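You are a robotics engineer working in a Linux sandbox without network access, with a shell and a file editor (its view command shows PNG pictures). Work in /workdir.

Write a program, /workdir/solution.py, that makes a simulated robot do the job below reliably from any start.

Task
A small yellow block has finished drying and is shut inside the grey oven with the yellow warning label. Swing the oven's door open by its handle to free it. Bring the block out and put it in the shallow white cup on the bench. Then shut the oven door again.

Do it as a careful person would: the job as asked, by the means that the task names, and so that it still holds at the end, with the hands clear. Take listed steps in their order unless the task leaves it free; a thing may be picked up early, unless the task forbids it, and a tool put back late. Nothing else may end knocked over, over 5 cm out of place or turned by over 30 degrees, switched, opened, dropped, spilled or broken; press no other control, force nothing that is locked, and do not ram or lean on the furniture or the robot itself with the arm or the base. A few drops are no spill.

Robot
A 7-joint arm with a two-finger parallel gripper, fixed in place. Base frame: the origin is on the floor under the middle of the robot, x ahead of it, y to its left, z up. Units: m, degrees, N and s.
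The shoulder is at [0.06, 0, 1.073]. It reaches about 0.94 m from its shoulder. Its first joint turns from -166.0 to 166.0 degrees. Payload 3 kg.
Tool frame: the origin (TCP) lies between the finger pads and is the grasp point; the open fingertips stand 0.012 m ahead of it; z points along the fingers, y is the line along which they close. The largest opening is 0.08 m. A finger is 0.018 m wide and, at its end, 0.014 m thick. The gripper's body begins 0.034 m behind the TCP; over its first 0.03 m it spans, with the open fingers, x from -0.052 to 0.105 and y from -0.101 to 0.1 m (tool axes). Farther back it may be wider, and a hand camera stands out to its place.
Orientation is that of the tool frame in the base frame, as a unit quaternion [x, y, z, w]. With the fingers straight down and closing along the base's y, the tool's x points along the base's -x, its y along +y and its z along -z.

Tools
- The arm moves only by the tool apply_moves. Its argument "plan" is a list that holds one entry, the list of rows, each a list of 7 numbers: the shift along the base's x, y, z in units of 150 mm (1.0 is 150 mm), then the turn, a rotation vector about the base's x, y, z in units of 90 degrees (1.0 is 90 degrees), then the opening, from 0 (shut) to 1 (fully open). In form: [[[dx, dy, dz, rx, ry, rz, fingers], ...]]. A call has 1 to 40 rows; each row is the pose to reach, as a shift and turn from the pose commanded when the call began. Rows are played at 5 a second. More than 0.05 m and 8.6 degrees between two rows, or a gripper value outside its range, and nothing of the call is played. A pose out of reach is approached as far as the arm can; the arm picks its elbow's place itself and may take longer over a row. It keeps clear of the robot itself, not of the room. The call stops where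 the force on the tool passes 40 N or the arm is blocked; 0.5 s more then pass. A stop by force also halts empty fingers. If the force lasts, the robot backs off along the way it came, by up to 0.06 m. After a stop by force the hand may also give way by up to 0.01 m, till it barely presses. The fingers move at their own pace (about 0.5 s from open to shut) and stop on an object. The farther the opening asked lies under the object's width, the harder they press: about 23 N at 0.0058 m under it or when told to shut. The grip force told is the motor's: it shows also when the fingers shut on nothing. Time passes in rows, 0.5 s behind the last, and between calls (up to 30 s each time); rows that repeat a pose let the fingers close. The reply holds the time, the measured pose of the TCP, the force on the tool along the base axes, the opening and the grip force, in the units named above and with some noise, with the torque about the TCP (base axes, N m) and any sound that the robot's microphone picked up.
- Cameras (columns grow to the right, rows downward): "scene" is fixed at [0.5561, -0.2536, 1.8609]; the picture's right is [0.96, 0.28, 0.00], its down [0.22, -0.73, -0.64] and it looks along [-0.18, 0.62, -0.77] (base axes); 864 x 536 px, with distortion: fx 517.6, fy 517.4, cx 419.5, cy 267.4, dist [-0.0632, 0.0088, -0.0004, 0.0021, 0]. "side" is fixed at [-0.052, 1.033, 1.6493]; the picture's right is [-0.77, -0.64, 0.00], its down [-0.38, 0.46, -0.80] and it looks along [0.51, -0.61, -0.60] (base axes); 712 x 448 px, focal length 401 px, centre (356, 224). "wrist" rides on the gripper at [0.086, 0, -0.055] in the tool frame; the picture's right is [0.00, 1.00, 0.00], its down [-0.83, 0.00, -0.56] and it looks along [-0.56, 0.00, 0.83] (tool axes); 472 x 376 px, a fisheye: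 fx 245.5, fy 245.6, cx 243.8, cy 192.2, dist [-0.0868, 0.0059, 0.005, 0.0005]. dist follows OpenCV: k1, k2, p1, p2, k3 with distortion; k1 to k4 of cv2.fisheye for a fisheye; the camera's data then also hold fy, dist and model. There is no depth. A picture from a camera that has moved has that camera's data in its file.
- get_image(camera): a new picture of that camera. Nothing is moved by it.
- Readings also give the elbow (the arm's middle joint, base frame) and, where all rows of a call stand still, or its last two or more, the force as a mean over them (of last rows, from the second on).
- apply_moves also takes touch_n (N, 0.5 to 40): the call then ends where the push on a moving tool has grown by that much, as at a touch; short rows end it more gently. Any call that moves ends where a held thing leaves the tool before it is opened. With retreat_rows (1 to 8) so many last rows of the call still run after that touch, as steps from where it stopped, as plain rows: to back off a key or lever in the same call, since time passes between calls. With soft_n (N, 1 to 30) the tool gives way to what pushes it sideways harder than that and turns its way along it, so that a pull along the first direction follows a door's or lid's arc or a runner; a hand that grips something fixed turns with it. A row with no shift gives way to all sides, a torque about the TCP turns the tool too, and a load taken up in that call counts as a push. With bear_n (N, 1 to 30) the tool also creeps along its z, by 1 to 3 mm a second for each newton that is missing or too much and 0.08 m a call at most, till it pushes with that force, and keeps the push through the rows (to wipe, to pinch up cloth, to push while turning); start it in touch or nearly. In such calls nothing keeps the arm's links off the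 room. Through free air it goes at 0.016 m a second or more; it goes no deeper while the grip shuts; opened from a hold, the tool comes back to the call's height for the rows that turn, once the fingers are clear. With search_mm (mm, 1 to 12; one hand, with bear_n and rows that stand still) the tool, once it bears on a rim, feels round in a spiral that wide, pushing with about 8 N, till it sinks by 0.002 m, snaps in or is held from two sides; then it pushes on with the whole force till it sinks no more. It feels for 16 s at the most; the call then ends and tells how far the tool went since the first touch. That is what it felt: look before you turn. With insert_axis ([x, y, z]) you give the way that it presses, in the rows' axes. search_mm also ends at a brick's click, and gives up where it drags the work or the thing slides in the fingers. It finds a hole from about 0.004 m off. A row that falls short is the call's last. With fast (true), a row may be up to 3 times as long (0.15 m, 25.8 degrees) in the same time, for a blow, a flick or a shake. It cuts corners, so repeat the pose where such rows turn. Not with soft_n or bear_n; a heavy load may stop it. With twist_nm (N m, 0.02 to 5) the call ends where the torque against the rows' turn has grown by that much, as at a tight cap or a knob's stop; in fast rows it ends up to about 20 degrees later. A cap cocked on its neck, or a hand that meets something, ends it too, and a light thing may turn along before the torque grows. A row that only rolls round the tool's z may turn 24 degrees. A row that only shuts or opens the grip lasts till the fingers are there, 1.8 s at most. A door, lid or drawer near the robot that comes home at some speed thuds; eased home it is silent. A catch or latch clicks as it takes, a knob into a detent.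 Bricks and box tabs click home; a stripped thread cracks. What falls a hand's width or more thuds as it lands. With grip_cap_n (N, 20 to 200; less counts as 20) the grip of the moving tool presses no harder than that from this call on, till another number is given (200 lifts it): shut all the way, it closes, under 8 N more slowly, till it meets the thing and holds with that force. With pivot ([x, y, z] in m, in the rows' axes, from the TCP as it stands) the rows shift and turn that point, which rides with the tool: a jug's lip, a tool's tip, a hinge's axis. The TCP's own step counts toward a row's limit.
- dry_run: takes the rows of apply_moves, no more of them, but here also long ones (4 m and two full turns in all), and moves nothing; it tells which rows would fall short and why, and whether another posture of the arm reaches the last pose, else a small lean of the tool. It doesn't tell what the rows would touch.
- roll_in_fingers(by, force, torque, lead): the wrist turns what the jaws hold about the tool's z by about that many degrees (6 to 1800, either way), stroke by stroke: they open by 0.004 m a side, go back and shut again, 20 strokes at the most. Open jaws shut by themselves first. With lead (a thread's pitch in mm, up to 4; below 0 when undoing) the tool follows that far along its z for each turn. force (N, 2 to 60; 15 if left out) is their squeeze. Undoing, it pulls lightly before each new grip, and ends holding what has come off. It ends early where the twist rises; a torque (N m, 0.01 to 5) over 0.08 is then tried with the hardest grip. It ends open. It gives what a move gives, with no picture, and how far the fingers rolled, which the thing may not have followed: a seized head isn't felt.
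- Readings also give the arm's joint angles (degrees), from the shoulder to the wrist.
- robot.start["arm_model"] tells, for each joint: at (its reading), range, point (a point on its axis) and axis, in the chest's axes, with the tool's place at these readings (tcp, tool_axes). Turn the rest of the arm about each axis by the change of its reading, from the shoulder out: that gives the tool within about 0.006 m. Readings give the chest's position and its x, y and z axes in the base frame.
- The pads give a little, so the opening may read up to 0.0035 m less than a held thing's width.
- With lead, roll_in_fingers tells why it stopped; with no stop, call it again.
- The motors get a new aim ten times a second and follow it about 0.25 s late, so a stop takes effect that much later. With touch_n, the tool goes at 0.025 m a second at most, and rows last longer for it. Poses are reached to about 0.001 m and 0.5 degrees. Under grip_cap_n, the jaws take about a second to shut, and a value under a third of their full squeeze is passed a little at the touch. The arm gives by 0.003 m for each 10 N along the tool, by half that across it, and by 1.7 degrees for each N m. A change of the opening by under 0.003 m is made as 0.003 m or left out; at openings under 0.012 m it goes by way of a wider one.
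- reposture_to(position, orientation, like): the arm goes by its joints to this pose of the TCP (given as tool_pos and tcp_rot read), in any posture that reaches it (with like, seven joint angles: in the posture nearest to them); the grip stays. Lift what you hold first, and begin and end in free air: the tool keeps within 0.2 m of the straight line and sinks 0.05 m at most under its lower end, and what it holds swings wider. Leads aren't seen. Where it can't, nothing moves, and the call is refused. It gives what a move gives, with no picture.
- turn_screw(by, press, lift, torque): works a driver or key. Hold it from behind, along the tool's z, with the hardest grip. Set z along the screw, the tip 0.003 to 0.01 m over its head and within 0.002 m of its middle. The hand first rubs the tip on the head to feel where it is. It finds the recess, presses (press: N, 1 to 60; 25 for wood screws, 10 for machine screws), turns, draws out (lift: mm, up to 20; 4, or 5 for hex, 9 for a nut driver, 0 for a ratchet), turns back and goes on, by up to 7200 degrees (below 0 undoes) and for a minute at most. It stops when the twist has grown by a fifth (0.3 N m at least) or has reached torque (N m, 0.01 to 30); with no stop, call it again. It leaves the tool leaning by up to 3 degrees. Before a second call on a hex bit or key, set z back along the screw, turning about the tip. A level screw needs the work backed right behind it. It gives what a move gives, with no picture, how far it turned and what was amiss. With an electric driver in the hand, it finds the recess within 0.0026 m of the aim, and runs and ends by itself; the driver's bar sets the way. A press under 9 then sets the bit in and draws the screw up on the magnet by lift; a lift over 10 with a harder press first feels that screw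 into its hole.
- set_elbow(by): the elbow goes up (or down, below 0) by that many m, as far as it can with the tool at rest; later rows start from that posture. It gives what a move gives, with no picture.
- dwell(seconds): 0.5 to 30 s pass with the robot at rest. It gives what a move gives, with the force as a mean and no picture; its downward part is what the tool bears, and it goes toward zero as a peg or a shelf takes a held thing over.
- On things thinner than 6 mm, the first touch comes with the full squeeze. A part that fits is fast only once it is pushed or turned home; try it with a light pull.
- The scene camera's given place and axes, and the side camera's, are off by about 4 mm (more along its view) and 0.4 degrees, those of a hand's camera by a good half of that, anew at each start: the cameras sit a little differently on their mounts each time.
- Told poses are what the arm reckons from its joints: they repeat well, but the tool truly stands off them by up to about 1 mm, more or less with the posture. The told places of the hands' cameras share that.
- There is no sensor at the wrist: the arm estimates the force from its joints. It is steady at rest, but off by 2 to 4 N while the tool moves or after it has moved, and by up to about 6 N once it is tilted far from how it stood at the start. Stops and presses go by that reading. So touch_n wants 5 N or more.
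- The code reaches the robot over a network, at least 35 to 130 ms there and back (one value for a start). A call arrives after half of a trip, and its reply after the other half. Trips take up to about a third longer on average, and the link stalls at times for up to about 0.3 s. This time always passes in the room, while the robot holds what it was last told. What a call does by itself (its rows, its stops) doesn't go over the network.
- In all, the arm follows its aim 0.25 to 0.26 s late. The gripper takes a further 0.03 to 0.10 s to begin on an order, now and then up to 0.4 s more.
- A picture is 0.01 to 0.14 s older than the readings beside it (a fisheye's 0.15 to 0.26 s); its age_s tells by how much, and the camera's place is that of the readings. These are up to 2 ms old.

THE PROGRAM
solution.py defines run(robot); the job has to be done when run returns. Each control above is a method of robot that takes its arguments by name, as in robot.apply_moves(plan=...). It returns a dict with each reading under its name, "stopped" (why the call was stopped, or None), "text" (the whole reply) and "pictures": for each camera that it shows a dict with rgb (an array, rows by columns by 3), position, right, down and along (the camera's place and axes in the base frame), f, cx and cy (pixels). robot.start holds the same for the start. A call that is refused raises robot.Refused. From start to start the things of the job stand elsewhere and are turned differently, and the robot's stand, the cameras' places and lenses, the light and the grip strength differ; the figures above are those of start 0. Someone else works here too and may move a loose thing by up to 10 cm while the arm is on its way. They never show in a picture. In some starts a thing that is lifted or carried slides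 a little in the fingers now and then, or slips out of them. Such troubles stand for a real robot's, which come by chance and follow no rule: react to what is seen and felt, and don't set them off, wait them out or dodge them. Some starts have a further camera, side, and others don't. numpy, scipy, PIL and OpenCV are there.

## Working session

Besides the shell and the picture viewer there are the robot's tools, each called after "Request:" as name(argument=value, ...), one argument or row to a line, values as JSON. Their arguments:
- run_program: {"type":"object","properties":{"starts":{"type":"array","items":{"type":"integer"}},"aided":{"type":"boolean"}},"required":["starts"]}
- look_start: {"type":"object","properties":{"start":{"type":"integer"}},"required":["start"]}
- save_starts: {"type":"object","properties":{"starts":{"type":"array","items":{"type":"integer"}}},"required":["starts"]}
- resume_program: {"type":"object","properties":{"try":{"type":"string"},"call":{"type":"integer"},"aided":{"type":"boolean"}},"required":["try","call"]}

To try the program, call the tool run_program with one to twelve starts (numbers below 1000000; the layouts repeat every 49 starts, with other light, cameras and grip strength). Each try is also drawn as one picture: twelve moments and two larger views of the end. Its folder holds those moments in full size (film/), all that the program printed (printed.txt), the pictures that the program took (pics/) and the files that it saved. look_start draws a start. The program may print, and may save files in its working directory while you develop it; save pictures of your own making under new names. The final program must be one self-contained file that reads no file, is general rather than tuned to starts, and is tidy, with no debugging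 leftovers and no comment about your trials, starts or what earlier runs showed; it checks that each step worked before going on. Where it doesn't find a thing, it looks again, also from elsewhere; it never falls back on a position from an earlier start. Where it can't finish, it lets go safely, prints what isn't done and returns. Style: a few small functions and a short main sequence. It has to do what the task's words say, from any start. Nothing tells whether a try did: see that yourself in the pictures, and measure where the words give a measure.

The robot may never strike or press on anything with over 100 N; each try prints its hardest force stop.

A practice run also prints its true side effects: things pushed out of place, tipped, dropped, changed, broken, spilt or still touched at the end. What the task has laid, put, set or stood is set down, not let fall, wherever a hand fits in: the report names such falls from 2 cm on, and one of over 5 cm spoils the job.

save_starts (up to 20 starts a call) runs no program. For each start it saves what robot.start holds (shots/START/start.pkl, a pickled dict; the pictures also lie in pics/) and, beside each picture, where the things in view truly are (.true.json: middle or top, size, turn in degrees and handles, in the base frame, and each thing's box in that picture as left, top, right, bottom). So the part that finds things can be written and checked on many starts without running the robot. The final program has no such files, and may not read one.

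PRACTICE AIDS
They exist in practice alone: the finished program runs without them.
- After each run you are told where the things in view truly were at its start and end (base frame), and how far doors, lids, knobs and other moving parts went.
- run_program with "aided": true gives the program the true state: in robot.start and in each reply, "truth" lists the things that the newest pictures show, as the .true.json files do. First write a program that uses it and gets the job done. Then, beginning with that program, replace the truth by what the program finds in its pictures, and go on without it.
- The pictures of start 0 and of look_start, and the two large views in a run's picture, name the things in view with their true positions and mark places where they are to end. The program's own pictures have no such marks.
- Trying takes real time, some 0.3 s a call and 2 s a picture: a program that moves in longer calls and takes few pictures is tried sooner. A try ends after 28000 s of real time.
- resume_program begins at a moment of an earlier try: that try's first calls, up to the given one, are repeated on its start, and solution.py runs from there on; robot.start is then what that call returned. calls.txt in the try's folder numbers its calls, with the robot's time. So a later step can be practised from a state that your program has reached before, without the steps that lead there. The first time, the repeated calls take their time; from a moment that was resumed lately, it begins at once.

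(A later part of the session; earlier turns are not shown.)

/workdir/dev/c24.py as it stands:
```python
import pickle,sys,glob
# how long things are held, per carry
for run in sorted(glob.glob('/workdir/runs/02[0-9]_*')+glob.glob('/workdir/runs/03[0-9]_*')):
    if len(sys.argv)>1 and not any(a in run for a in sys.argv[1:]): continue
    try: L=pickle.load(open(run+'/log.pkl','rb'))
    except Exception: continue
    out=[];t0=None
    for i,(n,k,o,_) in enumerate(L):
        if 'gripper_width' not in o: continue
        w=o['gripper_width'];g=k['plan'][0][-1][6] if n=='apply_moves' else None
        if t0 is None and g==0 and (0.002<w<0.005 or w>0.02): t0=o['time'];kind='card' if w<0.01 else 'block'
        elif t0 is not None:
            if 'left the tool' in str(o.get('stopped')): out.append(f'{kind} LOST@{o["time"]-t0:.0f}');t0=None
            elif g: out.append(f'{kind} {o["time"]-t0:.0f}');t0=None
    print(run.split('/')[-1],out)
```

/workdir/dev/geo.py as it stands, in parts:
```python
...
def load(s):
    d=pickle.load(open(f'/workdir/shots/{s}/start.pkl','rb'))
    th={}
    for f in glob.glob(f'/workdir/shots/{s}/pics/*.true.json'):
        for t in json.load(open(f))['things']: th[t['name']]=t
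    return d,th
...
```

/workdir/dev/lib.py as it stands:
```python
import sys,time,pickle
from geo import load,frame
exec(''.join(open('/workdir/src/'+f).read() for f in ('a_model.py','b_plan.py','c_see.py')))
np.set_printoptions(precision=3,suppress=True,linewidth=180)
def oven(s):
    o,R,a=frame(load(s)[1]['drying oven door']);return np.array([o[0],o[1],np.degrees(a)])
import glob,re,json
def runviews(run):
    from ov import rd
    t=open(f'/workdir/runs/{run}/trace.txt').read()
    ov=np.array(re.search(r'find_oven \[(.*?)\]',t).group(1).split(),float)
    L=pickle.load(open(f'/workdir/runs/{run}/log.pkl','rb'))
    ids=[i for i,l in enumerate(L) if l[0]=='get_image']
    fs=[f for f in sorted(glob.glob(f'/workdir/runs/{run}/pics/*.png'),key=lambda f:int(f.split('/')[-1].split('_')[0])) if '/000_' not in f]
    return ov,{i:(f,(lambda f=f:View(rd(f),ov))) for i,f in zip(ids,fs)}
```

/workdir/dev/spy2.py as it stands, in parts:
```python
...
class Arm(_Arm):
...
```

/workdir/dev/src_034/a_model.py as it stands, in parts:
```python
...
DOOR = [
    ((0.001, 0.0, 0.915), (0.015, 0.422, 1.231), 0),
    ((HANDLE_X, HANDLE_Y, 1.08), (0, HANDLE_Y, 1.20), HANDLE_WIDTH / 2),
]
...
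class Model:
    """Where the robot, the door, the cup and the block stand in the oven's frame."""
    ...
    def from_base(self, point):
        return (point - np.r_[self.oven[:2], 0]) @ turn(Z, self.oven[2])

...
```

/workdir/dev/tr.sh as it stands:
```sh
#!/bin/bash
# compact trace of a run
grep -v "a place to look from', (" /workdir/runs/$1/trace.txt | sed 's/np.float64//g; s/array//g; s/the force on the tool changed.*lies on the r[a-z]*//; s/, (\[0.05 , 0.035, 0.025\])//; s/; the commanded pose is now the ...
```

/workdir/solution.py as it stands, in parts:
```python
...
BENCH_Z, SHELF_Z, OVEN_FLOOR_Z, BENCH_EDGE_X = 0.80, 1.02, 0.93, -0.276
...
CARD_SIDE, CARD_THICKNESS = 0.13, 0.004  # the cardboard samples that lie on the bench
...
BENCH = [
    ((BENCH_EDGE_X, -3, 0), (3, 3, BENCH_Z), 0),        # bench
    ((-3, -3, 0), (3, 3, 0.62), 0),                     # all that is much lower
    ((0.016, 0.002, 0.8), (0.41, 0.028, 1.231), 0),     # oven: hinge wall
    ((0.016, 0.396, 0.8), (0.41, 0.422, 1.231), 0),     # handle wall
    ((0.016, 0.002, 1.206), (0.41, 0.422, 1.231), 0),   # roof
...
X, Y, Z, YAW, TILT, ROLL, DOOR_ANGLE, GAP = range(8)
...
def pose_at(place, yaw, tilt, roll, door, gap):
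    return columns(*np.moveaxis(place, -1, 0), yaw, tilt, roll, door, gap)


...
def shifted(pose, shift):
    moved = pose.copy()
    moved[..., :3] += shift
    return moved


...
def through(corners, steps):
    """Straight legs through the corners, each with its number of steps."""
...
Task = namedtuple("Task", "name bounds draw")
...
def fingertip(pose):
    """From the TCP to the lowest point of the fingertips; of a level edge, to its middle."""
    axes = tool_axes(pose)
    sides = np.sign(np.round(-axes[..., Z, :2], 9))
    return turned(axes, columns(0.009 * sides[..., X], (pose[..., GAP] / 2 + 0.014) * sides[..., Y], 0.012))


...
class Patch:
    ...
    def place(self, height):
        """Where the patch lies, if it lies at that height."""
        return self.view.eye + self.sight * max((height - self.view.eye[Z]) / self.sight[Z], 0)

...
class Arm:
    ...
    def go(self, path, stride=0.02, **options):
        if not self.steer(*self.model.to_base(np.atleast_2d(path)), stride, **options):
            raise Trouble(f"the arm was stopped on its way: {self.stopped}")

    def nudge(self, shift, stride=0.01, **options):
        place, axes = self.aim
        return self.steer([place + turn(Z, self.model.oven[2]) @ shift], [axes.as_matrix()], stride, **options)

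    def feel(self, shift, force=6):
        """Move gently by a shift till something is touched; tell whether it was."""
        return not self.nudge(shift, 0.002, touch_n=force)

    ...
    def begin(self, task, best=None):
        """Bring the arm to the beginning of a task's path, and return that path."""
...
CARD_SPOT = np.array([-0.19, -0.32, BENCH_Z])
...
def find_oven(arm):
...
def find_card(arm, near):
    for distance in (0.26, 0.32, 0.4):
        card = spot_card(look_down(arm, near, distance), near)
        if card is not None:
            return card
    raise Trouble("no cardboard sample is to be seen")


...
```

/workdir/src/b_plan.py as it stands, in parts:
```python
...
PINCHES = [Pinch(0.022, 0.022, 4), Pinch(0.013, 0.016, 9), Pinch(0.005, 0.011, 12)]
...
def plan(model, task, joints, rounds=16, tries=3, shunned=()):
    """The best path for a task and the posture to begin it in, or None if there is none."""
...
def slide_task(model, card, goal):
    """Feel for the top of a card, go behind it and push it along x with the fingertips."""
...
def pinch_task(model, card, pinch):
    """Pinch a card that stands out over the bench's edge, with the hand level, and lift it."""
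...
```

Request:
run_program(
  starts=[264,99,103,313,299,319,326,318,307],
)

```text
start 264: the program ran to its end; ended at 416 s after 193 calls; force stops 0; side effects: none; picture: runs/036_start264/film.png
truly, at the start (base frame, m): drying oven door middle [0.869, 0.152, 1.073], turned to 0.0 degrees (shut 0.0, open 110.0); glue cup top [0.734, 0.408, 0.804], turned -107.0 degrees
truly, at the end (base frame, m): drying oven door middle [0.869, 0.152, 1.073], turned to -0.0 degrees (shut 0.0, open 110.0); glue block middle [0.738, 0.413, 0.816], turned -174.0 degrees; glue cup top [0.737, 0.409, 0.804], turned -106.0 degrees; small made-up carton front flap middle [1.094, 0.19, 1.554], turned to 100.0 degrees (shut 0.0, open 150.0); small made-up carton middle [1.168, 0.19, 1.47], turned -90.0 degrees
truly, parts that move: drying oven door turns from 0 (shut) to 110 (open) degrees: 0 at the start, 0 to 104.8 on the way, -0 at the end; small made-up carton front flap turns from 0 (shut) to 150 (open) degrees: 100 at the start, 100 to 100 on the way, 100 at the end; drying oven power switch turns from -12 (shut) to 12 (open) degrees: -12 at the start, -12 to -12 on the way, -12 at the end; sample balance side door slides from 0 (shut) to 108 (open) mm: 0 at the start, 0 to 0 on the way, 0 at the end; sample balance tare button slides from 0 (shut) to 2 (open) mm: -0 at the start, -0 to -0 on the way, -0 at the end; sample clamp lever turns from 0 (shut) to 80 (open) degrees: 0 at the start, 0 to 0 on the way, 0 at the end; sample clamp ring slides from 0 (shut) to 42 (open) mm: 0 at the start, 0 to 0 on the way, 0 at the end; pump button slides from 0 (shut) to 3 (open) mm: -0 at the start, -0 to -0 on the way, -0 at the end
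Trouble with the block: the arm was stopped on its way: the held thing left the tool; the commanded pose is now the measured one
The block has slipped from the fingers.
The block lies in the cup and the oven is shut.

start 99: the program ran to its end; ended at 531 s after 281 calls; force stops 0; side effects: sample tipped; sample was pushed out of place; picture: runs/036_start99/film.png
truly, at the start (base frame, m): drying oven door middle [0.869, 0.152, 1.073], turned to 0.0 degrees (shut 0.0, open 110.0); glue cup top [0.802, 0.45, 0.804], turned 108.0 degrees
truly, at the end (base frame, m): drying oven door middle [0.655, -0.106, 1.073], turned to 104.4 degrees (shut 0.0, open 110.0); glue block middle [1.051, 0.001, 1.032], turned -85.0 degrees; glue cup top [0.802, 0.45, 0.804], turned 108.0 degrees; gauge zero button middle [0.844, -0.54, 0.895], slid to -0.0 (shut 0.0, open 0.003); board sample middle [0.688, -0.58, 0.802], turned -90.0 degrees; board strength tester power switch middle [0.843, -0.605, 0.894], turned to -12.0 degrees (shut -12.0, open 12.0); board sample middle [0.688, -0.18, 0.802], turned -90.0 degrees; sample clamp ring middle [0.988, -0.48, 1.042], slid to 0.0 (shut 0.0, open 0.042); sample clamp lever middle [1.025, -0.48, 1.232], turned to 0.0 degrees (shut 0.0, open 80.0)
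truly, parts that move: drying oven door turns from 0 (shut) to 110 (open) degrees: 0 at the start, 0 to 104.4 on the way, 104.4 at the end; small made-up carton front flap turns from 0 (shut) to 150 (open) degrees: 100 at the start, 100 to 100 on the way, 100 at the end; drying oven power switch turns from -12 (shut) to 12 (open) degrees: -12 at the start, -12 to -12 on the way, -12 at the end; sample balance side door slides from 0 (shut) to 108 (open) mm: 0 at the start, 0 to 0 on the way, 0 at the end; sample balance tare button slides from 0 (shut) to 2 (open) mm: -0 at the start, -0 to -0 on the way, -0 at the end; sample clamp lever turns from 0 (shut) to 80 (open) degrees: 0 at the start, 0 to 0 on the way, 0 at the end; sample clamp ring slides from 0 (shut) to 42 (open) mm: 0 at the start, 0 to 0 on the way, 0 at the end; pressure gauge needle turns from 0 (shut) to 270 (open) degrees: -0 at the start, -0 to -0 on the way, -0 at the end
Trouble with the block: no cardboard sample is to be seen
Trouble with the block: no cardboard sample is to be seen
Trouble with the block: no cardboard sample is to be seen
Trouble with the block: no cardboard sample is to be seen
Trouble with the block: no cardboard sample is to be seen
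Trouble with the block: no cardboard sample is to be seen
Trouble with the block: no cardboard sample is to be seen
Trouble with the block: no cardboard sample is to be seen
Trouble with the block: no cardboard sample is to be seen
Not done: put the block into the cup, shut the door (the block has not been seen in the cup).

start 103: the program ran to its end; ended at 444 s after 216 calls; force stops 0; side effects: none; picture: runs/036_start103/film.png
truly, at the start (base frame, m): drying oven door middle [0.869, 0.202, 1.073], turned to 0.0 degrees (shut 0.0, open 110.0); glue cup top [0.648, 0.496, 0.804], turned -154.0 degrees
truly, at the end (base frame, m): drying oven door middle [0.869, 0.202, 1.073], turned to 0.0 degrees (shut 0.0, open 110.0); glue block middle [0.656, 0.495, 0.816], turned -6.0 degrees; glue cup top [0.648, 0.496, 0.804], turned -154.0 degrees; small made-up carton front flap middle [1.094, 0.24, 1.554], turned to 100.0 degrees (shut 0.0, open 150.0); small made-up carton middle [1.168, 0.24, 1.47], turned -90.0 degrees
truly, parts that move: drying oven door turns from 0 (shut) to 110 (open) degrees: 0 at the start, 0 to 105.5 on the way, 0 at the end; small made-up carton front flap turns from 0 (shut) to 150 (open) degrees: 100 at the start, 100 to 100 on the way, 100 at the end; drying oven power switch turns from -12 (shut) to 12 (open) degrees: -12 at the start, -12 to -12 on the way, -12 at the end; sample balance side door slides from 0 (shut) to 108 (open) mm: 0 at the start, 0 to 0 on the way, 0 at the end; sample balance tare button slides from 0 (shut) to 2 (open) mm: -0 at the start, -0 to -0 on the way, -0 at the end; pressure gauge needle turns from 0 (shut) to 270 (open) degrees: -0 at the start, -0 to -0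 on the way, -0 at the end; sample clamp lever turns from 0 (shut) to 80 (open) degrees: 0 at the start, 0 to 0 on the way, 0 at the end; sample clamp ring slides from 0 (shut) to 42 (open) mm: 0 at the start, 0 to 0 on the way, 0 at the end
Trouble with the block: the arm was stopped on its way: stopped in row 10: the held thing left the tool; the commanded pose is now the measured one
The block has slipped from the fingers.
The block lies in the cup and the oven is shut.

start 313: the program ran to its end; ended at 342 s after 160 calls; force stops 0; side effects: sample was pushed out of place; picture: runs/036_start313/film.png
truly, at the start (base frame, m): drying oven door middle [0.869, 0.152, 1.073], turned to 0.0 degrees (shut 0.0, open 110.0); glue cup top [0.734, 0.408, 0.804], turned -107.0 degrees
truly, at the end (base frame, m): drying oven door middle [0.654, -0.105, 1.073], turned to 104.0 degrees (shut 0.0, open 110.0); glue block middle [0.732, 0.161, 0.816], turned 152.0 degrees; glue cup top [0.734, 0.408, 0.804], turned -107.0 degrees; glue cup middle [0.734, 0.408, 0.823], turned -107.0 degrees; drying oven power switch middle [0.873, 0.3, 0.864], turned to -12.0 degrees (shut -12.0, open 12.0); sample balance side door middle [0.948, 0.589, 0.992], slid to 0.0 (shut 0.0, open 0.108); sample balance tare button middle [0.829, 0.63, 0.861], slid to -0.0 (shut 0.0, open 0.002); board sample middle [0.779, 0.228, 0.802], turned -67.0 degrees; balance pan middle [0.95, 0.69, 0.893], turned -90.0 degrees
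truly, parts that move: drying oven door turns from 0 (shut) to 110 (open) degrees: 0 at the start, 0 to 104 on the way, 104 at the end; small made-up carton front flap turns from 0 (shut) to 150 (open) degrees: 100 at the start, 100 to 100 on the way, 100 at the end; drying oven power switch turns from -12 (shut) to 12 (open) degrees: -12 at the start, -12 to -12 on the way, -12 at the end; small made-up carton right flap turns from 0 (shut) to 150 (open) degrees: 100 at the start, 100 to 100 on the way, 100 at the end; sample balance side door slides from 0 (shut) to 108 (open) mm: 0 at the start, 0 to 0 on the way, 0 at the end; sample balance tare button slides from 0 (shut) to 2 (open) mm: -0 at the start, -0 to -0 on the way, -0 at the end; pressure gauge needle turns from 0 (shut) to 270 (open) degrees: -0 at the start, -0 to -0 on the way, -0 at the end; pump button slides from 0 (shut) to 3 (open) mm: -0 at the start, -0 to -0 on the way, -0 at the end
Trouble with the block: no cardboard sample is to be seen
Trouble with the block: the block lies out of reach
Trouble with the block: the block lies out of reach
Trouble with the block: the block lies out of reach
Trouble with the block: the block lies out of reach
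Trouble with the block: the block lies out of reach
Trouble with the block: the block lies out of reach
Trouble with the block: the block lies out of reach
Trouble with the block: the block lies out of reach
Not done: put the block into the cup, shut the door (the block has not been seen in the cup).

start 299: the program ran to its end; ended at 428 s after 202 calls; force stops 0; side effects: none; picture: runs/036_start299/film.png
truly, at the start (base frame, m): drying oven door middle [0.869, 0.202, 1.073], turned to 0.0 degrees (shut 0.0, open 110.0); glue cup top [0.648, 0.496, 0.804], turned -154.0 degrees
truly, at the end (base frame, m): drying oven door middle [0.869, 0.202, 1.073], turned to -0.0 degrees (shut 0.0, open 110.0); glue block middle [0.656, 0.492, 0.816], turned -2.0 degrees; glue cup top [0.648, 0.495, 0.804], turned -155.0 degrees; small made-up carton front flap middle [1.094, 0.24, 1.554], turned to 100.0 degrees (shut 0.0, open 150.0); small made-up carton middle [1.168, 0.24, 1.47], turned -90.0 degrees; drying oven power switch middle [0.873, 0.35, 0.864], turned to -12.0 degrees (shut -12.0, open 12.0)
truly, parts that move: drying oven door turns from 0 (shut) to 110 (open) degrees: 0 at the start, 0 to 104.6 on the way, -0 at the end; small made-up carton front flap turns from 0 (shut) to 150 (open) degrees: 100 at the start, 100 to 100 on the way, 100 at the end; drying oven power switch turns from -12 (shut) to 12 (open) degrees: -12 at the start, -12 to -12 on the way, -12 at the end; sample balance side door slides from 0 (shut) to 108 (open) mm: 0 at the start, 0 to 0 on the way, 0 at the end; sample balance tare button slides from 0 (shut) to 2 (open) mm: -0 at the start, -0 to -0 on the way, -0 at the end; sample clamp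 lever turns from 0 (shut) to 80 (open) degrees: 0 at the start, 0 to 0 on the way, 0 at the end; sample clamp ring slides from 0 (shut) to 42 (open) mm: 0 at the start, 0 to 0 on the way, 0 at the end; pump button slides from 0 (shut) to 3 (open) mm: -0 at the start, -0 to -0 on the way, -0 at the end
The block lies in the cup and the oven is shut.

start 319: the program ran to its end; ended at 421 s after 206 calls; force stops 0; side effects: none; picture: runs/036_start319/film.png
truly, at the start (base frame, m): drying oven door middle [0.869, 0.102, 1.073], turned to 0.0 degrees (shut 0.0, open 110.0); glue cup top [0.795, 0.286, 0.804], turned 83.0 degrees
truly, at the end (base frame, m): drying oven door middle [0.869, 0.102, 1.073], turned to 0.0 degrees (shut 0.0, open 110.0); glue block middle [0.8, 0.285, 0.816], turned -153.0 degrees; glue cup top [0.795, 0.286, 0.804], turned 83.0 degrees; small made-up carton front flap middle [1.094, 0.14, 1.554], turned to 100.0 degrees (shut 0.0, open 150.0); small made-up carton middle [1.168, 0.14, 1.47], turned -90.0 degrees; drying oven power switch middle [0.873, 0.25, 0.864], turned to -12.0 degrees (shut -12.0, open 12.0)
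truly, parts that move: drying oven door turns from 0 (shut) to 110 (open) degrees: 0 at the start, 0 to 105.4 on the way, 0 at the end; small made-up carton front flap turns from 0 (shut) to 150 (open) degrees: 100 at the start, 100 to 100 on the way, 100 at the end; drying oven power switch turns from -12 (shut) to 12 (open) degrees: -12 at the start, -12 to -12 on the way, -12 at the end; sample balance side door slides from 0 (shut) to 108 (open) mm: 0 at the start, 0 to 0 on the way, 0 at the end; sample balance tare button slides from 0 (shut) to 2 (open) mm: -0 at the start, -0 to -0 on the way, -0 at the end; pressure gauge needle turns from 0 (shut) to 270 (open) degrees: -0 at the start, -0 to -0 on the way, -0 at the end; sample clamp lever turns from 0 (shut) to 80 (open) degrees: 0 at the start, 0 to 0 on the way, 0 at the end; sample clamp ring slides from 0 (shut) to 42 (open) mm: 0 at the start, 0 to 0 on the way, 0 at the end
The block lies in the cup and the oven is shut.

start 326: the program ran to its end; ended at 441 s after 200 calls; force stops 0; side effects: none; picture: runs/036_start326/film.png
truly, at the start (base frame, m): drying oven door middle [0.819, 0.152, 1.073], turned to 0.0 degrees (shut 0.0, open 110.0); glue cup top [0.715, 0.455, 0.804], turned -91.0 degrees
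truly, at the end (base frame, m): drying oven door middle [0.819, 0.152, 1.073], turned to 0.0 degrees (shut 0.0, open 110.0); glue block middle [0.717, 0.455, 0.816], turned 50.0 degrees; glue cup top [0.715, 0.455, 0.804], turned -91.0 degrees; small made-up carton front flap middle [1.044, 0.19, 1.554], turned to 100.0 degrees (shut 0.0, open 150.0); small made-up carton middle [1.118, 0.19, 1.47], turned -90.0 degrees; drying oven power switch middle [0.823, 0.3, 0.864], turned to -12.0 degrees (shut -12.0, open 12.0)
truly, parts that move: drying oven door turns from 0 (shut) to 110 (open) degrees: 0 at the start, 0 to 104.6 on the way, 0 at the end; small made-up carton front flap turns from 0 (shut) to 150 (open) degrees: 100 at the start, 100 to 100 on the way, 100 at the end; drying oven power switch turns from -12 (shut) to 12 (open) degrees: -12 at the start, -12 to -12 on the way, -12 at the end; small made-up carton right flap turns from 0 (shut) to 150 (open) degrees: 100 at the start, 100 to 100 on the way, 100 at the end; sample balance side door slides from 0 (shut) to 108 (open) mm: 0 at the start, 0 to 0 on the way, 0 at the end; sample balance tare button slides from 0 (shut) to 2 (open) mm: -0 at the start, -0 to -0 on the way, -0 at the end; sample clamp lever turns from 0 (shut) to 80 (open) degrees: 0 at the start, 0 to 0 on the way, 0 at the end; pressure gauge needle turns from 0 (shut) to 270 (open) degrees: -0 at the start, -0 to -0 on the way, -0 at the end
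The block lies in the cup and the oven is shut.

start 318: the program ran to its end; ended at 255 s after 130 calls; force stops 0; side effects: none; picture: runs/036_start318/film.png
truly, at the start (base frame, m): drying oven door middle [0.819, 0.152, 1.073], turned to 0.0 degrees (shut 0.0, open 110.0); glue cup top [0.676, 0.412, 0.804], turned 95.0 degrees
truly, at the end (base frame, m): drying oven door middle [0.819, 0.152, 1.073], turned to -0.0 degrees (shut 0.0, open 110.0); glue block middle [0.68, 0.412, 0.816], turned -124.0 degrees; glue cup top [0.676, 0.412, 0.804], turned 95.0 degrees; small made-up carton front flap middle [1.044, 0.19, 1.554], turned to 100.0 degrees (shut 0.0, open 150.0); small made-up carton middle [1.118, 0.19, 1.47], turned -90.0 degrees; drying oven power switch middle [0.823, 0.3, 0.864], turned to -12.0 degrees (shut -12.0, open 12.0)
truly, parts that move: drying oven door turns from 0 (shut) to 110 (open) degrees: 0 at the start, 0 to 105.8 on the way, -0 at the end; small made-up carton front flap turns from 0 (shut) to 150 (open) degrees: 100 at the start, 100 to 100 on the way, 100 at the end; drying oven power switch turns from -12 (shut) to 12 (open) degrees: -12 at the start, -12 to -12 on the way, -12 at the end; small made-up carton right flap turns from 0 (shut) to 150 (open) degrees: 100 at the start, 100 to 100 on the way, 100 at the end; sample balance side door slides from 0 (shut) to 108 (open) mm: 0 at the start, 0 to 0 on the way, 0 at the end; sample balance tare button slides from 0 (shut) to 2 (open) mm: -0 at the start, -0 to -0 on the way, -0 at the end; sample clamp lever turns from 0 (shut) to 80 (open) degrees: 0 at the start, 0 to 0 on the way, 0 at the end; small made-up carton left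 flap turns from 0 (shut) to 150 (open) degrees: 100 at the start, 100 to 100 on the way, 100 at the end
The block lies in the cup and the oven is shut.

start 307: the program ran to its end; ended at 252 s after 129 calls; force stops 0; side effects: none; picture: runs/036_start307/film.png
truly, at the start (base frame, m): drying oven door middle [0.819, 0.102, 1.073], turned to 0.0 degrees (shut 0.0, open 110.0); glue cup top [0.605, 0.444, 0.804], turned 143.0 degrees
truly, at the end (base frame, m): drying oven door middle [0.819, 0.102, 1.073], turned to 0.0 degrees (shut 0.0, open 110.0); glue block middle [0.608, 0.443, 0.816], turned 160.0 degrees; glue cup top [0.605, 0.443, 0.804], turned 143.0 degrees; small made-up carton front flap middle [1.044, 0.14, 1.554], turned to 100.0 degrees (shut 0.0, open 150.0); small made-up carton middle [1.118, 0.14, 1.47], turned -90.0 degrees; drying oven power switch middle [0.823, 0.25, 0.864], turned to -12.0 degrees (shut -12.0, open 12.0)
truly, parts that move: drying oven door turns from 0 (shut) to 110 (open) degrees: 0 at the start, 0 to 103.7 on the way, 0 at the end; small made-up carton front flap turns from 0 (shut) to 150 (open) degrees: 100 at the start, 100 to 100 on the way, 100 at the end; drying oven power switch turns from -12 (shut) to 12 (open) degrees: -12 at the start, -12 to -12 on the way, -12 at the end; small made-up carton right flap turns from 0 (shut) to 150 (open) degrees: 100 at the start, 100 to 100 on the way, 100 at the end; sample balance side door slides from 0 (shut) to 108 (open) mm: 0 at the start, 0 to 0 on the way, 0 at the end; sample balance tare button slides from 0 (shut) to 2 (open) mm: -0 at the start, -0 to -0 on the way, -0 at the end; drying oven wall switch turns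 from -12 (shut) to 12 (open) degrees: 12 at the start, 12 to 12 on the way, 12 at the end; small made-up carton left flap turns from 0 (shut) to 150 (open) degrees: 100 at the start, 100 to 100 on the way, 100 at the end
Trouble with the block: the arm was stopped on its way: the held thing left the tool; the commanded pose is now the measured one
The block has slipped from the fingers.
The block lies in the cup and the oven is shut.
```

```bash
cd /workdir; dev/tr.sh 036_start99 140 | sed -n 8,32p; dev/tr.sh 036_start313 140 | sed -n 8,42p; python dev/c24.py 036
```

```text
40 spot_block (([0.196, 0.056, 1.032]), 96) 0.1s
44 spot_block (([0.196, 0.059, 1.032]), 96) 0.1s
44 plan ('draw the block forward', None) 4.1s
51 spot_card [-0.171 -0.323  0.385] 0.1s
51 plan ('draw the block forward', ((2.0), [-30.584, 81.916, 5.713, 0.004, 0.022, -0.053, 1.0, 0.078, 0.019], [24, 16, -1, 112, -107, 58, -3
51 plan ('draw the block forward', ((1.7), [-31.159, 76.786, 5.814, 0.004, 0.026, -0.042, 1.0, 0.069, 0.019], [74, 26, -57, 112, -87, 38, -4
51 plan ('draw the block forward', ((1.6), [-30.143, 73.273, 5.389, 0.004, 0.013, -0.051, 1.0, 0.06, 0.019], [80, 29, -65, 113, -80, 31, -45
51 plan ('slide the card', ((3.3), [25.0, 0.38], [108, -50, -135, 98, -35, 27, -15])) 1.3s
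  STOP 57 apply_moves 5 stopped in row 5:  [-0.5, -0.5, 0.5] 0.06
64 spot_card [-0.253 -0.322  0.238] 0.1s
64 slide_card ('Fmax 2', 0.08) 6.0s
64 plan ('take the card', ((0.8), [0.4], [-33, 50, -26, 121, 133, 96, -68])) 0.6s
  STOP 83 reposture_to None the held thing left the tool [-0.9, -0.8, -0.4] 0.0
83 stroke TROUBLE the arm was stopped on its way: the held thing left the tool
  STOP 92 apply_moves 6 stopped in row 10:  [-1.7, -0.7, -1.3] 0.0
94 rake_with_card TROUBLE the arm was stopped on its way: the held thing left the tool
101 spot_card None 0.1s
105 spot_card None 0.0s
109 spot_card None 0.1s
118 spot_block (([0.193, 0.059, 1.032]), 96) 0.1s
118 plan ('draw the block forward', None) 3.5s
126 spot_card None 0.1s
130 spot_card None 0.0s
134 spot_card None 0.1s
141 spot_block (([0.196, 0.056, 1.032]), 96) 0.1s
41 spot_block (([0.264, 0.158, 1.032]), 165) 0.1s
46 spot_block (([0.264, 0.159, 1.032]), 165) 0.1s
46 plan ('draw the block forward', None) 4.3s
54 spot_card [-0.173 -0.32  -0.128] 0.1s
54 plan ('draw the block forward', None) 6.1s
54 plan ('draw the block forward', ((11.3), [-8.92, 77.0, 2.012, 0.004, 0.334, 0.115, 0.808, 0.076, 0.018], [-47, 14, 63, 123, -137, 40, -37
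54 plan ('draw the block forward', ((6.8), [-6.178, 71.582, -16.716, 0.004, 0.184, 0.1, 0.969, 0.088, 0.018], [-36, 8, 47, 121, -135, 26, -6
54 plan ('slide the card', ((2.7), [25.0, -0.407], [-85, 66, 65, 95, -65, 40, -2])) 1.4s
  STOP 60 apply_moves 5 stopped in row 5:  [-1.6, 0.5, 1.1] 0.06
67 spot_card [-0.258 -0.321 -0.267] 0.0s
67 slide_card ('Fmax 3', 0.08) 5.8s
67 plan ('take the card', ((0.5), [-0.9], [-114, 65, 52, 128, 87, 44, 91])) 0.7s
91 stroke ('Fmax 6', 0.0032) 3.0s
  STOP 93 reposture_to None the held thing left the tool [-1.7, -0.3, 0.3] 0.0
95 rake_with_card TROUBLE the arm was stopped on its way: the held thing left the tool
102 spot_card None 0.1s
106 spot_card None 0.1s
110 spot_card None 0.0s
117 spot_block (([0.073, 0.173, 1.032]), 162) 0.1s
117 plan ('take the block', ((2.5), [-2.5, 0.372, 43.344, -0.347, 38.037, 1.663, 0.004], [59, 49, -64, 86, 34, 31, 14])) 1.5s
128 take_block ('Fmax 3', 0.0344) 2.0s
128 plan ('set the block down', ((1.9), [-0.124, 0.219, -28.207, -6.797, 0.001], [73, 53, -61, 111, 38, 20, 28])) 0.9s
  STOP 133 apply_moves 6 stopped in row 14:  [-1.0, 1.6, 2.8] 0.0344
135 put_block ('Fmax 3', 0.0384) 2.9s
140 spot_cup [-0.123  0.466  0.845] 0.0s
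140 spot_block None 0.0s
144 spot_block None 0.0s
148 spot_block None 0.0s
152 spot_block (([0.45 , 2.528, 0.812]), -20) 0.1s
152 plan ('a place to look from', None) 0.4s
153 spot_cup [-0.125  0.466  0.845] 0.1s
153 spot_block (([0.471, 2.581, 0.812]), -20) 0.1s
153 plan ('take the block', None) 1.4s
153 plan ('a place to look from', None) 0.4s
154 spot_cup [-0.125  0.466  0.845] 0.1s
036_start103 ['card 68', 'block 19', 'block LOST@4', 'block 19']
036_start264 ['card 69', 'block LOST@8', 'block 19']
036_start299 ['card 70', 'block 21', 'block 19']
036_start307 ['block LOST@11', 'block 18']
036_start313 ['card LOST@49', 'block 19']
036_start318 ['block 19', 'block 18']
036_start319 ['card 62', 'block 21', 'block 18']
036_start326 ['card 66', 'block 19', 'block 21']
036_start99 ['card LOST@25']
```

View /workdir/runs/036_start99/film.png

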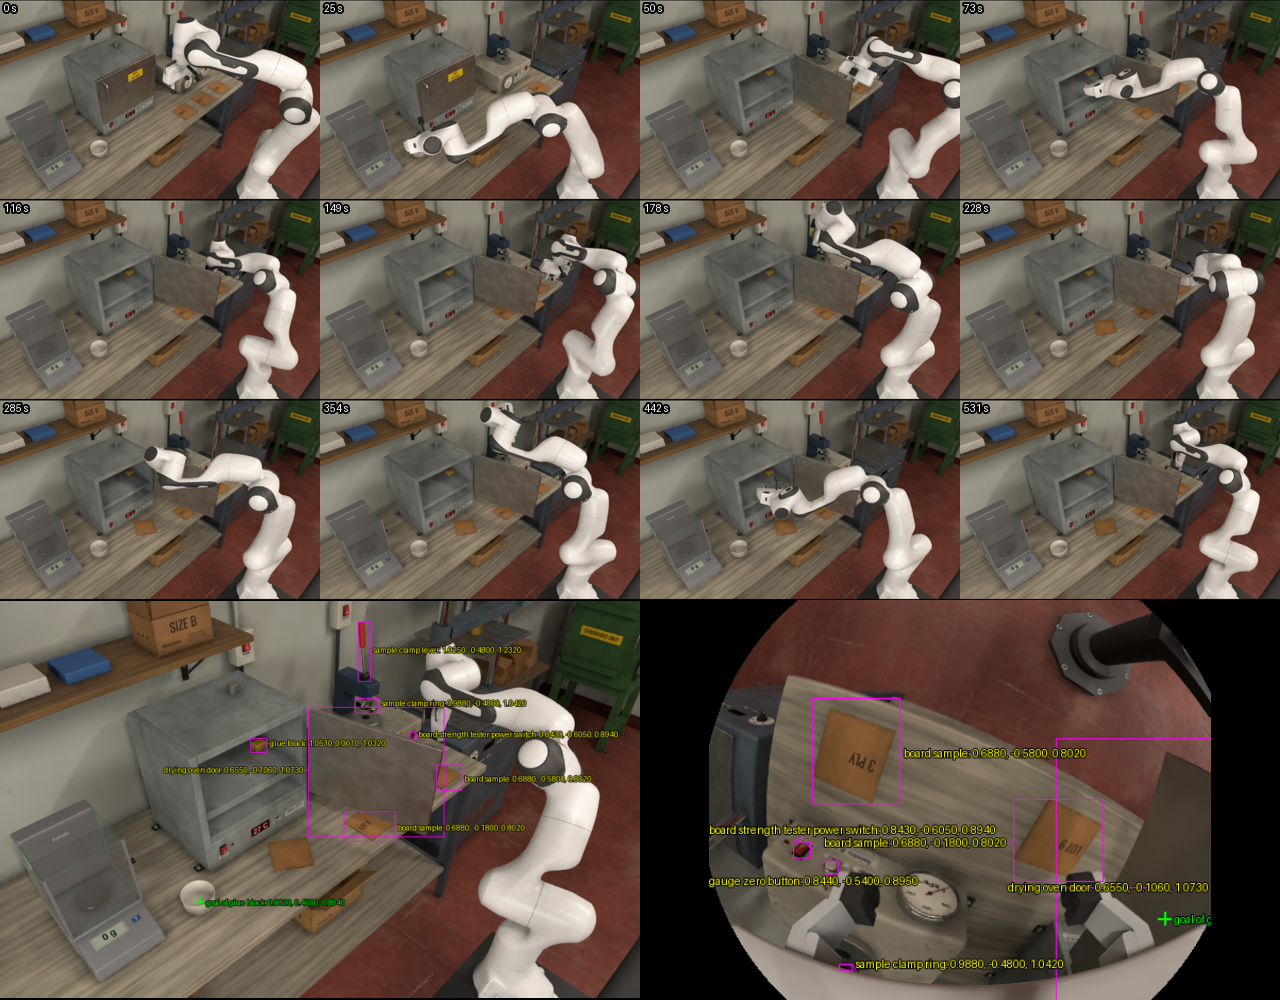

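View /workdir/runs/036_start313/film.png

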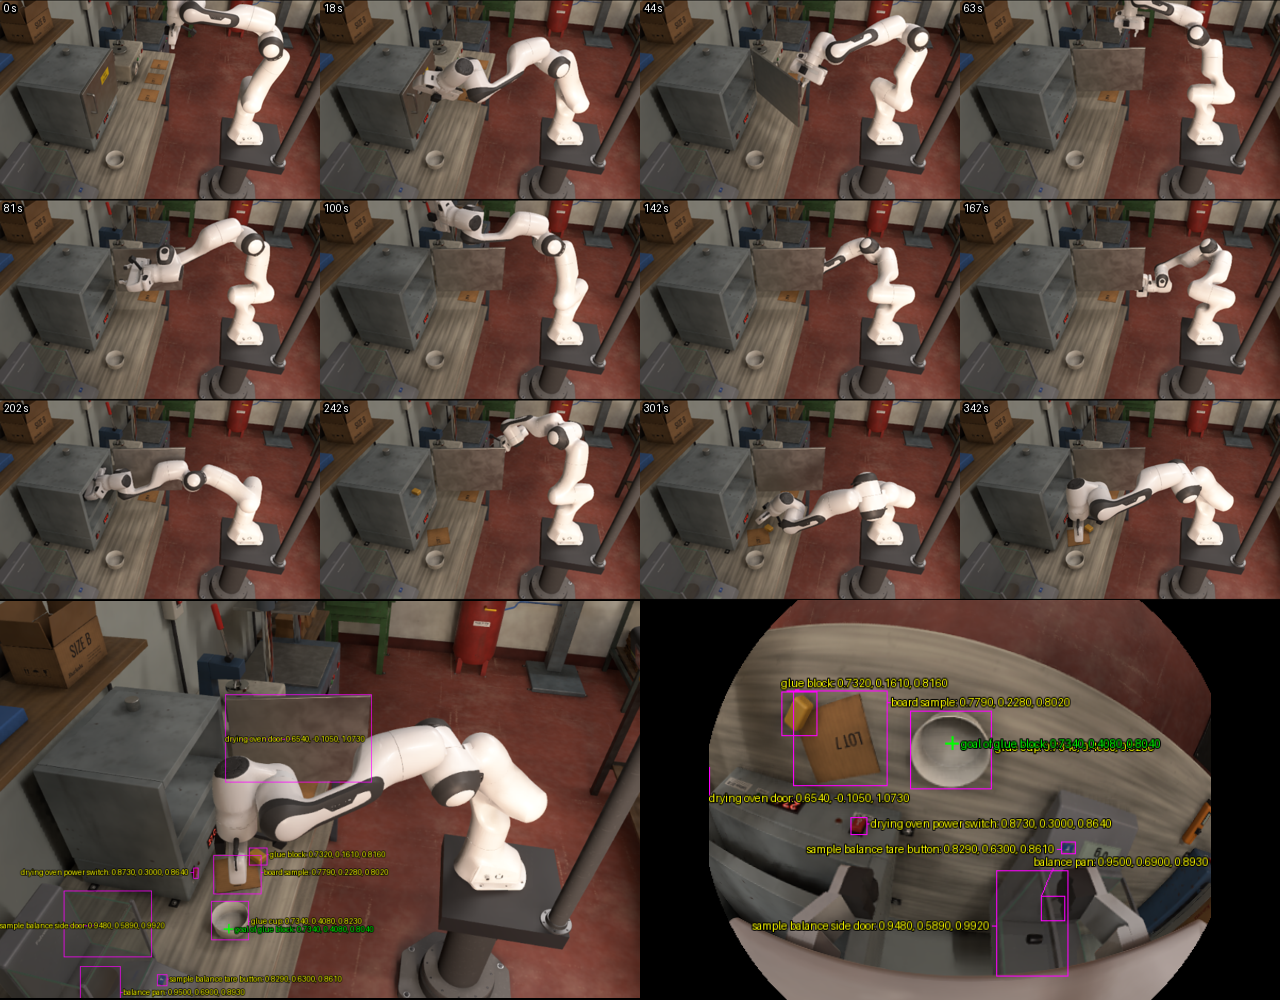

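```bash
cd /workdir; cp -r src dev/src_036; cat > dev/x_spin.py <<'E'

def experiment(robot):
    arm = Arm(robot); model = arm.model
    find_oven(arm)
    card = find_card(arm, CARD_SPOT)
    for tilt, force, dx, dyaw in ((0, 6, -0.03, 0), (0, 6, 0.03, 45), (15, 6, 0.0, 45), (30, 6, 0.0, 0)):
        def draw(yaw, roll):
            pose = pose_at(np.zeros(3), yaw, tilt, 180 * np.round(roll), model.door, 0.06)
            end = pose.copy(); end[:, YAW] += dyaw
            top = np.r_[card[:2], BENCH_Z + CARD_THICKNESS]
            a = shifted(pose, top - fingertip(pose)); b = shifted(end, top + [dx, 0.02 * (tilt == 30), 0] - fingertip(end))
            return through([shifted(a, [0, 0, 0.07]), shifted(a, [0, 0, 0.004]), a, b, shifted(b, [0, 0, 0.07])], [1, 1, 6, 1]), 0 * yaw
        model.bench_boxes = [((BENCH_EDGE_X, -3, 0), (3, 3, BENCH_Z - 0.005), 0)] + BENCH[1:]
        path = arm.begin(Task('spin', [(-180, 180), (-0.49, 1.49)], draw))
        arm.go(path[1]); f0 = arm.force
        arm.feel([0, 0, -0.008], 5)
        dz = arm.place[Z] - path[2, Z]
        arm.go(shifted(path[2], [0, 0, dz - 0.0015]), bearing=True); f1 = arm.force
        arm.go(shifted(path[3:9], [0, 0, dz - 0.0015]), 0.008, bearing=True); f2 = arm.force
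        arm.nudge([0, 0, 0.07])
        new = find_card(arm, card)
        print(tilt, (dx, dyaw), 'dz %.4f' % dz, f0, f1, f2, new - card)
        card = new
E
cat src/*.py dev/spy2.py dev/x_spin.py > solution.py
```

```text
(no output)
```

Request:
run_program(
  starts=[1],
)

```text
start 1: the program ran to its end; ended at 113 s after 68 calls; force stops 0; side effects: none; picture: runs/037_start1/film.png
truly, at the start (base frame, m): drying oven door middle [0.869, 0.152, 1.073], turned to 0.0 degrees (shut 0.0, open 110.0); glue cup top [0.802, 0.45, 0.804], turned 108.0 degrees
truly, at the end (base frame, m): drying oven door middle [0.869, 0.152, 1.073], turned to 0.0 degrees (shut 0.0, open 110.0); glue cup top [0.802, 0.45, 0.804], turned 108.0 degrees; board sample middle [0.669, -0.375, 0.802], turned -83.0 degrees; pressure gauge needle middle [0.826, -0.365, 0.875], turned to -0.0 degrees (shut 0.0, open 270.0); pump button middle [0.844, -0.48, 0.895], slid to -0.0 (shut 0.0, open 0.003); gauge zero button middle [0.844, -0.54, 0.895], slid to -0.0 (shut 0.0, open 0.003); board sample middle [0.688, -0.58, 0.802], turned -90.0 degrees; board sample middle [0.688, -0.18, 0.802], turned -90.0 degrees; board strength tester power switch middle [0.843, -0.605, 0.894], turned to -12.0 degrees (shut -12.0, open 12.0); sample clamp ring middle [0.988, -0.48, 1.042], slid to 0.0 (shut 0.0, open 0.042); sample clamp lever middle [1.025, -0.48, 1.232], turned to 0.0 degrees (shut 0.0, open 80.0)
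truly, parts that move: drying oven door turns from 0 (shut) to 110 (open) degrees: 0 at the start, 0 to 0 on the way, 0 at the end; small made-up carton front flap turns from 0 (shut) to 150 (open) degrees: 100 at the start, 100 to 100 on the way, 100 at the end; drying oven power switch turns from -12 (shut) to 12 (open) degrees: -12 at the start, -12 to -12 on the way, -12 at the end; pressure gauge needle turns from 0 (shut) to 270 (open) degrees: -0 at the start, -0 to -0 on the way, -0 at the end; sample clamp ring slides from 0 (shut) to 42 (open) mm: 0 at the start, 0 to 0 on the way, 0 at the end; sample clamp lever turns from 0 (shut) to 80 (open) degrees: 0 at the start, 0 to 0 on the way, 0 at the end; pump button slides from 0 (shut) to 3 (open) mm: -0 at the start, -0 to -0 on the way, -0 at the end; gauge zero button slides from 0 (shut) to 3 (open) mm: -0 at the start, -0 to -0 on the way, -0 at the end
0 (-0.03, 0) dz -0.0002 [-0.198 -0.105 -1.2  ] [ 1.502 -0.064  2.3  ] [3.885 0.693 5.   ] [-0.013  0.002 -0.256]
0 (0.03, 45) dz -0.0001 [-0.338  1.592 -1.7  ] [1.683 0.74  2.1  ] [-1.385 -0.633  3.4  ] [ 0.011 -0.003  4.262]
15 (0.0, 45) dz -0.0001 [-0.281 -0.807 -0.7  ] [ 0.04 -1.7   2.4 ] [0.969 1.323 3.3  ] [-0.014 -0.012  3.374]
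30 (0.0, 0) dz -0.0001 [-0.114  0.597 -1.9  ] [ 0.916 -0.678  2.1  ] [ 0.362 -2.592  3.3  ] [-0.001  0.02  -0.035]
```

```bash
cd /workdir; sed -i 's/in ((0, 6, -0.03, 0), (0, 6, 0.03, 45), (15, 6, 0.0, 45), (30, 6, 0.0, 0))/in ((30, 6, -0.03, 0), (30, 6, 0.03, 0), (30, 6, 0.0, 45), (40, 6, 0.0, 45), (25, 6, 0.0, 45), (35, 6, 0.0, -45))/; s/0.02 \* (tilt == 30)/0/' dev/x_spin.py; cat src/*.py dev/spy2.py dev/x_spin.py > solution.py
```

```text
(no output)
```

Request:
run_program(
  starts=[1],
)

```text
start 1: the program ran to its end; ended at 154 s after 96 calls; force stops 0; side effects: none; picture: runs/038_start1/film.png
truly, at the start (base frame, m): drying oven door middle [0.869, 0.152, 1.073], turned to 0.0 degrees (shut 0.0, open 110.0); glue cup top [0.802, 0.45, 0.804], turned 108.0 degrees
truly, at the end (base frame, m): drying oven door middle [0.869, 0.152, 1.073], turned to 0.0 degrees (shut 0.0, open 110.0); glue cup top [0.802, 0.45, 0.804], turned 108.0 degrees; board sample middle [0.662, -0.422, 0.802], turned -82.0 degrees; board sample middle [0.688, -0.58, 0.802], turned -90.0 degrees; pressure gauge needle middle [0.826, -0.365, 0.875], turned to -0.0 degrees (shut 0.0, open 270.0); pump button middle [0.844, -0.48, 0.895], slid to -0.0 (shut 0.0, open 0.003); gauge zero button middle [0.844, -0.54, 0.895], slid to -0.0 (shut 0.0, open 0.003); board strength tester power switch middle [0.843, -0.605, 0.894], turned to -12.0 degrees (shut -12.0, open 12.0); board sample middle [0.688, -0.18, 0.802], turned -90.0 degrees; sample clamp ring middle [0.988, -0.48, 1.042], slid to 0.0 (shut 0.0, open 0.042)
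truly, parts that move: drying oven door turns from 0 (shut) to 110 (open) degrees: 0 at the start, 0 to 0 on the way, 0 at the end; small made-up carton front flap turns from 0 (shut) to 150 (open) degrees: 100 at the start, 100 to 100 on the way, 100 at the end; drying oven power switch turns from -12 (shut) to 12 (open) degrees: -12 at the start, -12 to -12 on the way, -12 at the end; pressure gauge needle turns from 0 (shut) to 270 (open) degrees: -0 at the start, -0 to -0 on the way, -0 at the end; sample clamp ring slides from 0 (shut) to 42 (open) mm: 0 at the start, 0 to 0 on the way, 0 at the end; sample clamp lever turns from 0 (shut) to 80 (open) degrees: 0 at the start, 0 to 0 on the way, 0 at the end; pump button slides from 0 (shut) to 3 (open) mm: -0 at the start, -0 to -0 on the way, -0 at the end; gauge zero button slides from 0 (shut) to 3 (open) mm: -0 at the start, -0 to -0 on the way, -0 at the end
30 (-0.03, 0) dz -0.0003 [ 1.019 -1.184  1.1  ] [ 0.234 -2.096  4.1  ] [ 3.209 -0.548  5.7  ] [-0.022  0.001  0.437]
30 (0.03, 0) dz -0.0003 [ 1.216 -0.98   0.5  ] [ 2.214 -0.864  2.   ] [-2.985 -0.949  3.8  ] [ 0.018 -0.001 -0.072]
30 (0.0, 45) dz 0.0000 [0.497 0.208 0.1  ] [-0.911  0.685  4.6  ] [0.289 0.705 4.5  ] [-0.012 -0.016  3.024]
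40 (0.0, 45) dz 0.0000 [-0.621  1.29  -1.2  ] [-1.15   3.082  3.4  ] [ 0.302 -0.095  3.8  ] [-0.012 -0.017  3.236]
25 (0.0, 45) dz -0.0002 [ 0.608 -0.49  -0.9  ] [0.49  0.608 3.3  ] [-1.237  2.28   6.4  ] [-0.007 -0.017  6.257]
35 (0.0, -45) dz -0.0001 [0.092 0.502 1.2  ] [-0.108  0.498  4.8  ] [-0.51   0.592  3.2  ] [ 0.01   0.009 -4.139]
```

```bash
cd /workdir/dev; cat > c31.py <<'E'
from lib import *
part=int(sys.argv[1])
for s in (29,1,11,12,37,32,5,19,25)[part::2]:
    d=load(s)[0];m=Model(np.array([.06,0,1.073]));m.oven=oven(s);m.bench_boxes,m.door_boxes=BENCH,DOOR;m.door=104.
    q=np.array(d['joint angles'])
    out=[]
    for y in (0.1,0.18,0.26,0.34):
        c=plan(m,pinch_task(m,np.array([BENCH_EDGE_X+0.024,y,0]),PINCHES[0]._replace(skew=0)),q,tries=2)
        e=plan(m,slide_task(m,np.array([-0.11,y,20]),BENCH_EDGE_X+0.024),q,tries=2)
        out.append((y,c and (round(float(c.cost),1),int(np.sign(c.numbers[0]))),e and round(float(e.cost),1)))
    print(s,m.from_base(m.shoulder)[:2],out,flush=True)
E
export OMP_NUM_THREADS=1; (python c31.py 0 > o0.txt &  python c31.py 1 > o1.txt; wait); cat o0.txt o1.txt
```

```text
29 [-0.769  0.153] [(0.1, (0.9, 1), None), (0.18, (0.9, 1), None), (0.26, (0.8, 1), None), (0.34, (0.7, 1), None)]
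11 [-0.802  0.01 ] [(0.1, (0.8, 1), None), (0.18, (0.7, -1), None), (0.26, (0.6, -1), None), (0.34, (0.6, -1), None)]
37 [-0.802  0.11 ] [(0.1, (0.9, 1), None), (0.18, (0.8, 1), None), (0.26, (0.7, 1), None), (0.34, (0.7, -1), None)]
5 [-0.802  0.01 ] [(0.1, (0.8, 1), None), (0.18, (0.7, 1), None), (0.26, (0.7, 1), None), (0.34, (0.7, 1), None)]
25 [-0.802  0.11 ] [(0.1, (0.9, 1), None), (0.18, (0.8, 1), None), (0.26, (0.7, -1), None), (0.34, (0.6, -1), None)]
1 [-0.802  0.06 ] [(0.1, (0.8, 1), None), (0.18, (0.8, 1), None), (0.26, (0.6, -1), None), (0.34, (0.6, -1), None)]
12 [-0.752  0.06 ] [(0.1, (1.3, 1), None), (0.18, (0.9, 1), None), (0.26, (0.7, -1), None), (0.34, (0.7, -1), None)]
32 [-0.752  0.06 ] [(0.1, (1.2, -1), None), (0.18, (0.9, 1), None), (0.26, (0.7, -1), None), (0.34, (0.6, -1), None)]
19 [-0.802  0.06 ] [(0.1, (0.9, 1), None), (0.18, (0.8, 1), None), (0.26, (0.7, -1), None), (0.34, (0.7, -1), None)]
```

```bash
cd /workdir; cat > dev/x_spin.py <<'E'

def experiment(robot):
    arm = Arm(robot); model = arm.model
    find_oven(arm)
    card = find_card(arm, CARD_SPOT)
    for tilt, roll, gap, sink, way in ((30, 15, .06, .0015, (-.05, 0)), (30, 15, .06, .0015, (.05, 0)), (45, 15, .06, .0015, (-.05, 0)), (45, 15, .06, .0015, (.05, 0)),
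            (60, 15, .06, .0015, (-.05, 0)), (60, 15, .06, .0015, (.05, 0)), (45, 15, .001, .0015, (-.05, 0)), (45, 15, .001, .0015, (.05, 0)),
            (45, 15, .06, .0005, (-.05, 0.02)), (45, 15, .06, .0005, (.05, -0.02)), (45, 15, .06, .003, (-.05, 0.0)), (45, 15, .06, .003, (.05, 0.0))):
        def draw(yaw, side):
            pose = pose_at(np.zeros(3), yaw, tilt, 180 + np.copysign(roll, side), model.door, gap)
            top = np.r_[card[:2], BENCH_Z + CARD_THICKNESS]
            a = shifted(pose, top - fingertip(pose)); b = shifted(a, [*way, 0])
            return through([shifted(a, [0, 0, 0.07]), shifted(a, [0, 0, 0.004]), a, b, shifted(b, [0, 0, 0.07])], [1, 1, 6, 1]), (yaw / 10) ** 2
        model.bench_boxes = [((BENCH_EDGE_X, -3, 0), (3, 3, BENCH_Z - 0.005), 0)] + BENCH[1:]
        path = arm.begin(Task('spin', [(-90, 90), (-1, 1)], draw))
        arm.go(path[1]); f0 = arm.force
        arm.feel([0, 0, -0.008], 5)
        dz = arm.place[Z] - path[2, Z]
        arm.go(shifted(path[2], [0, 0, dz - sink]), bearing=True); f1 = arm.force
        arm.go(shifted(path[3:9], [0, 0, dz - sink]), 0.008, bearing=True); f2 = arm.force
        arm.nudge([0, 0, 0.07])
        new = find_card(arm, card)
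        print(tilt, roll, gap, sink, way, 'yaw %.0f dz %.4f' % (path[0, YAW], dz), f1 - f0, f2 - f0, new - card)
        card = new
E
cat src/*.py dev/spy2.py dev/x_spin.py > solution.py
```

```text
(no output)
```

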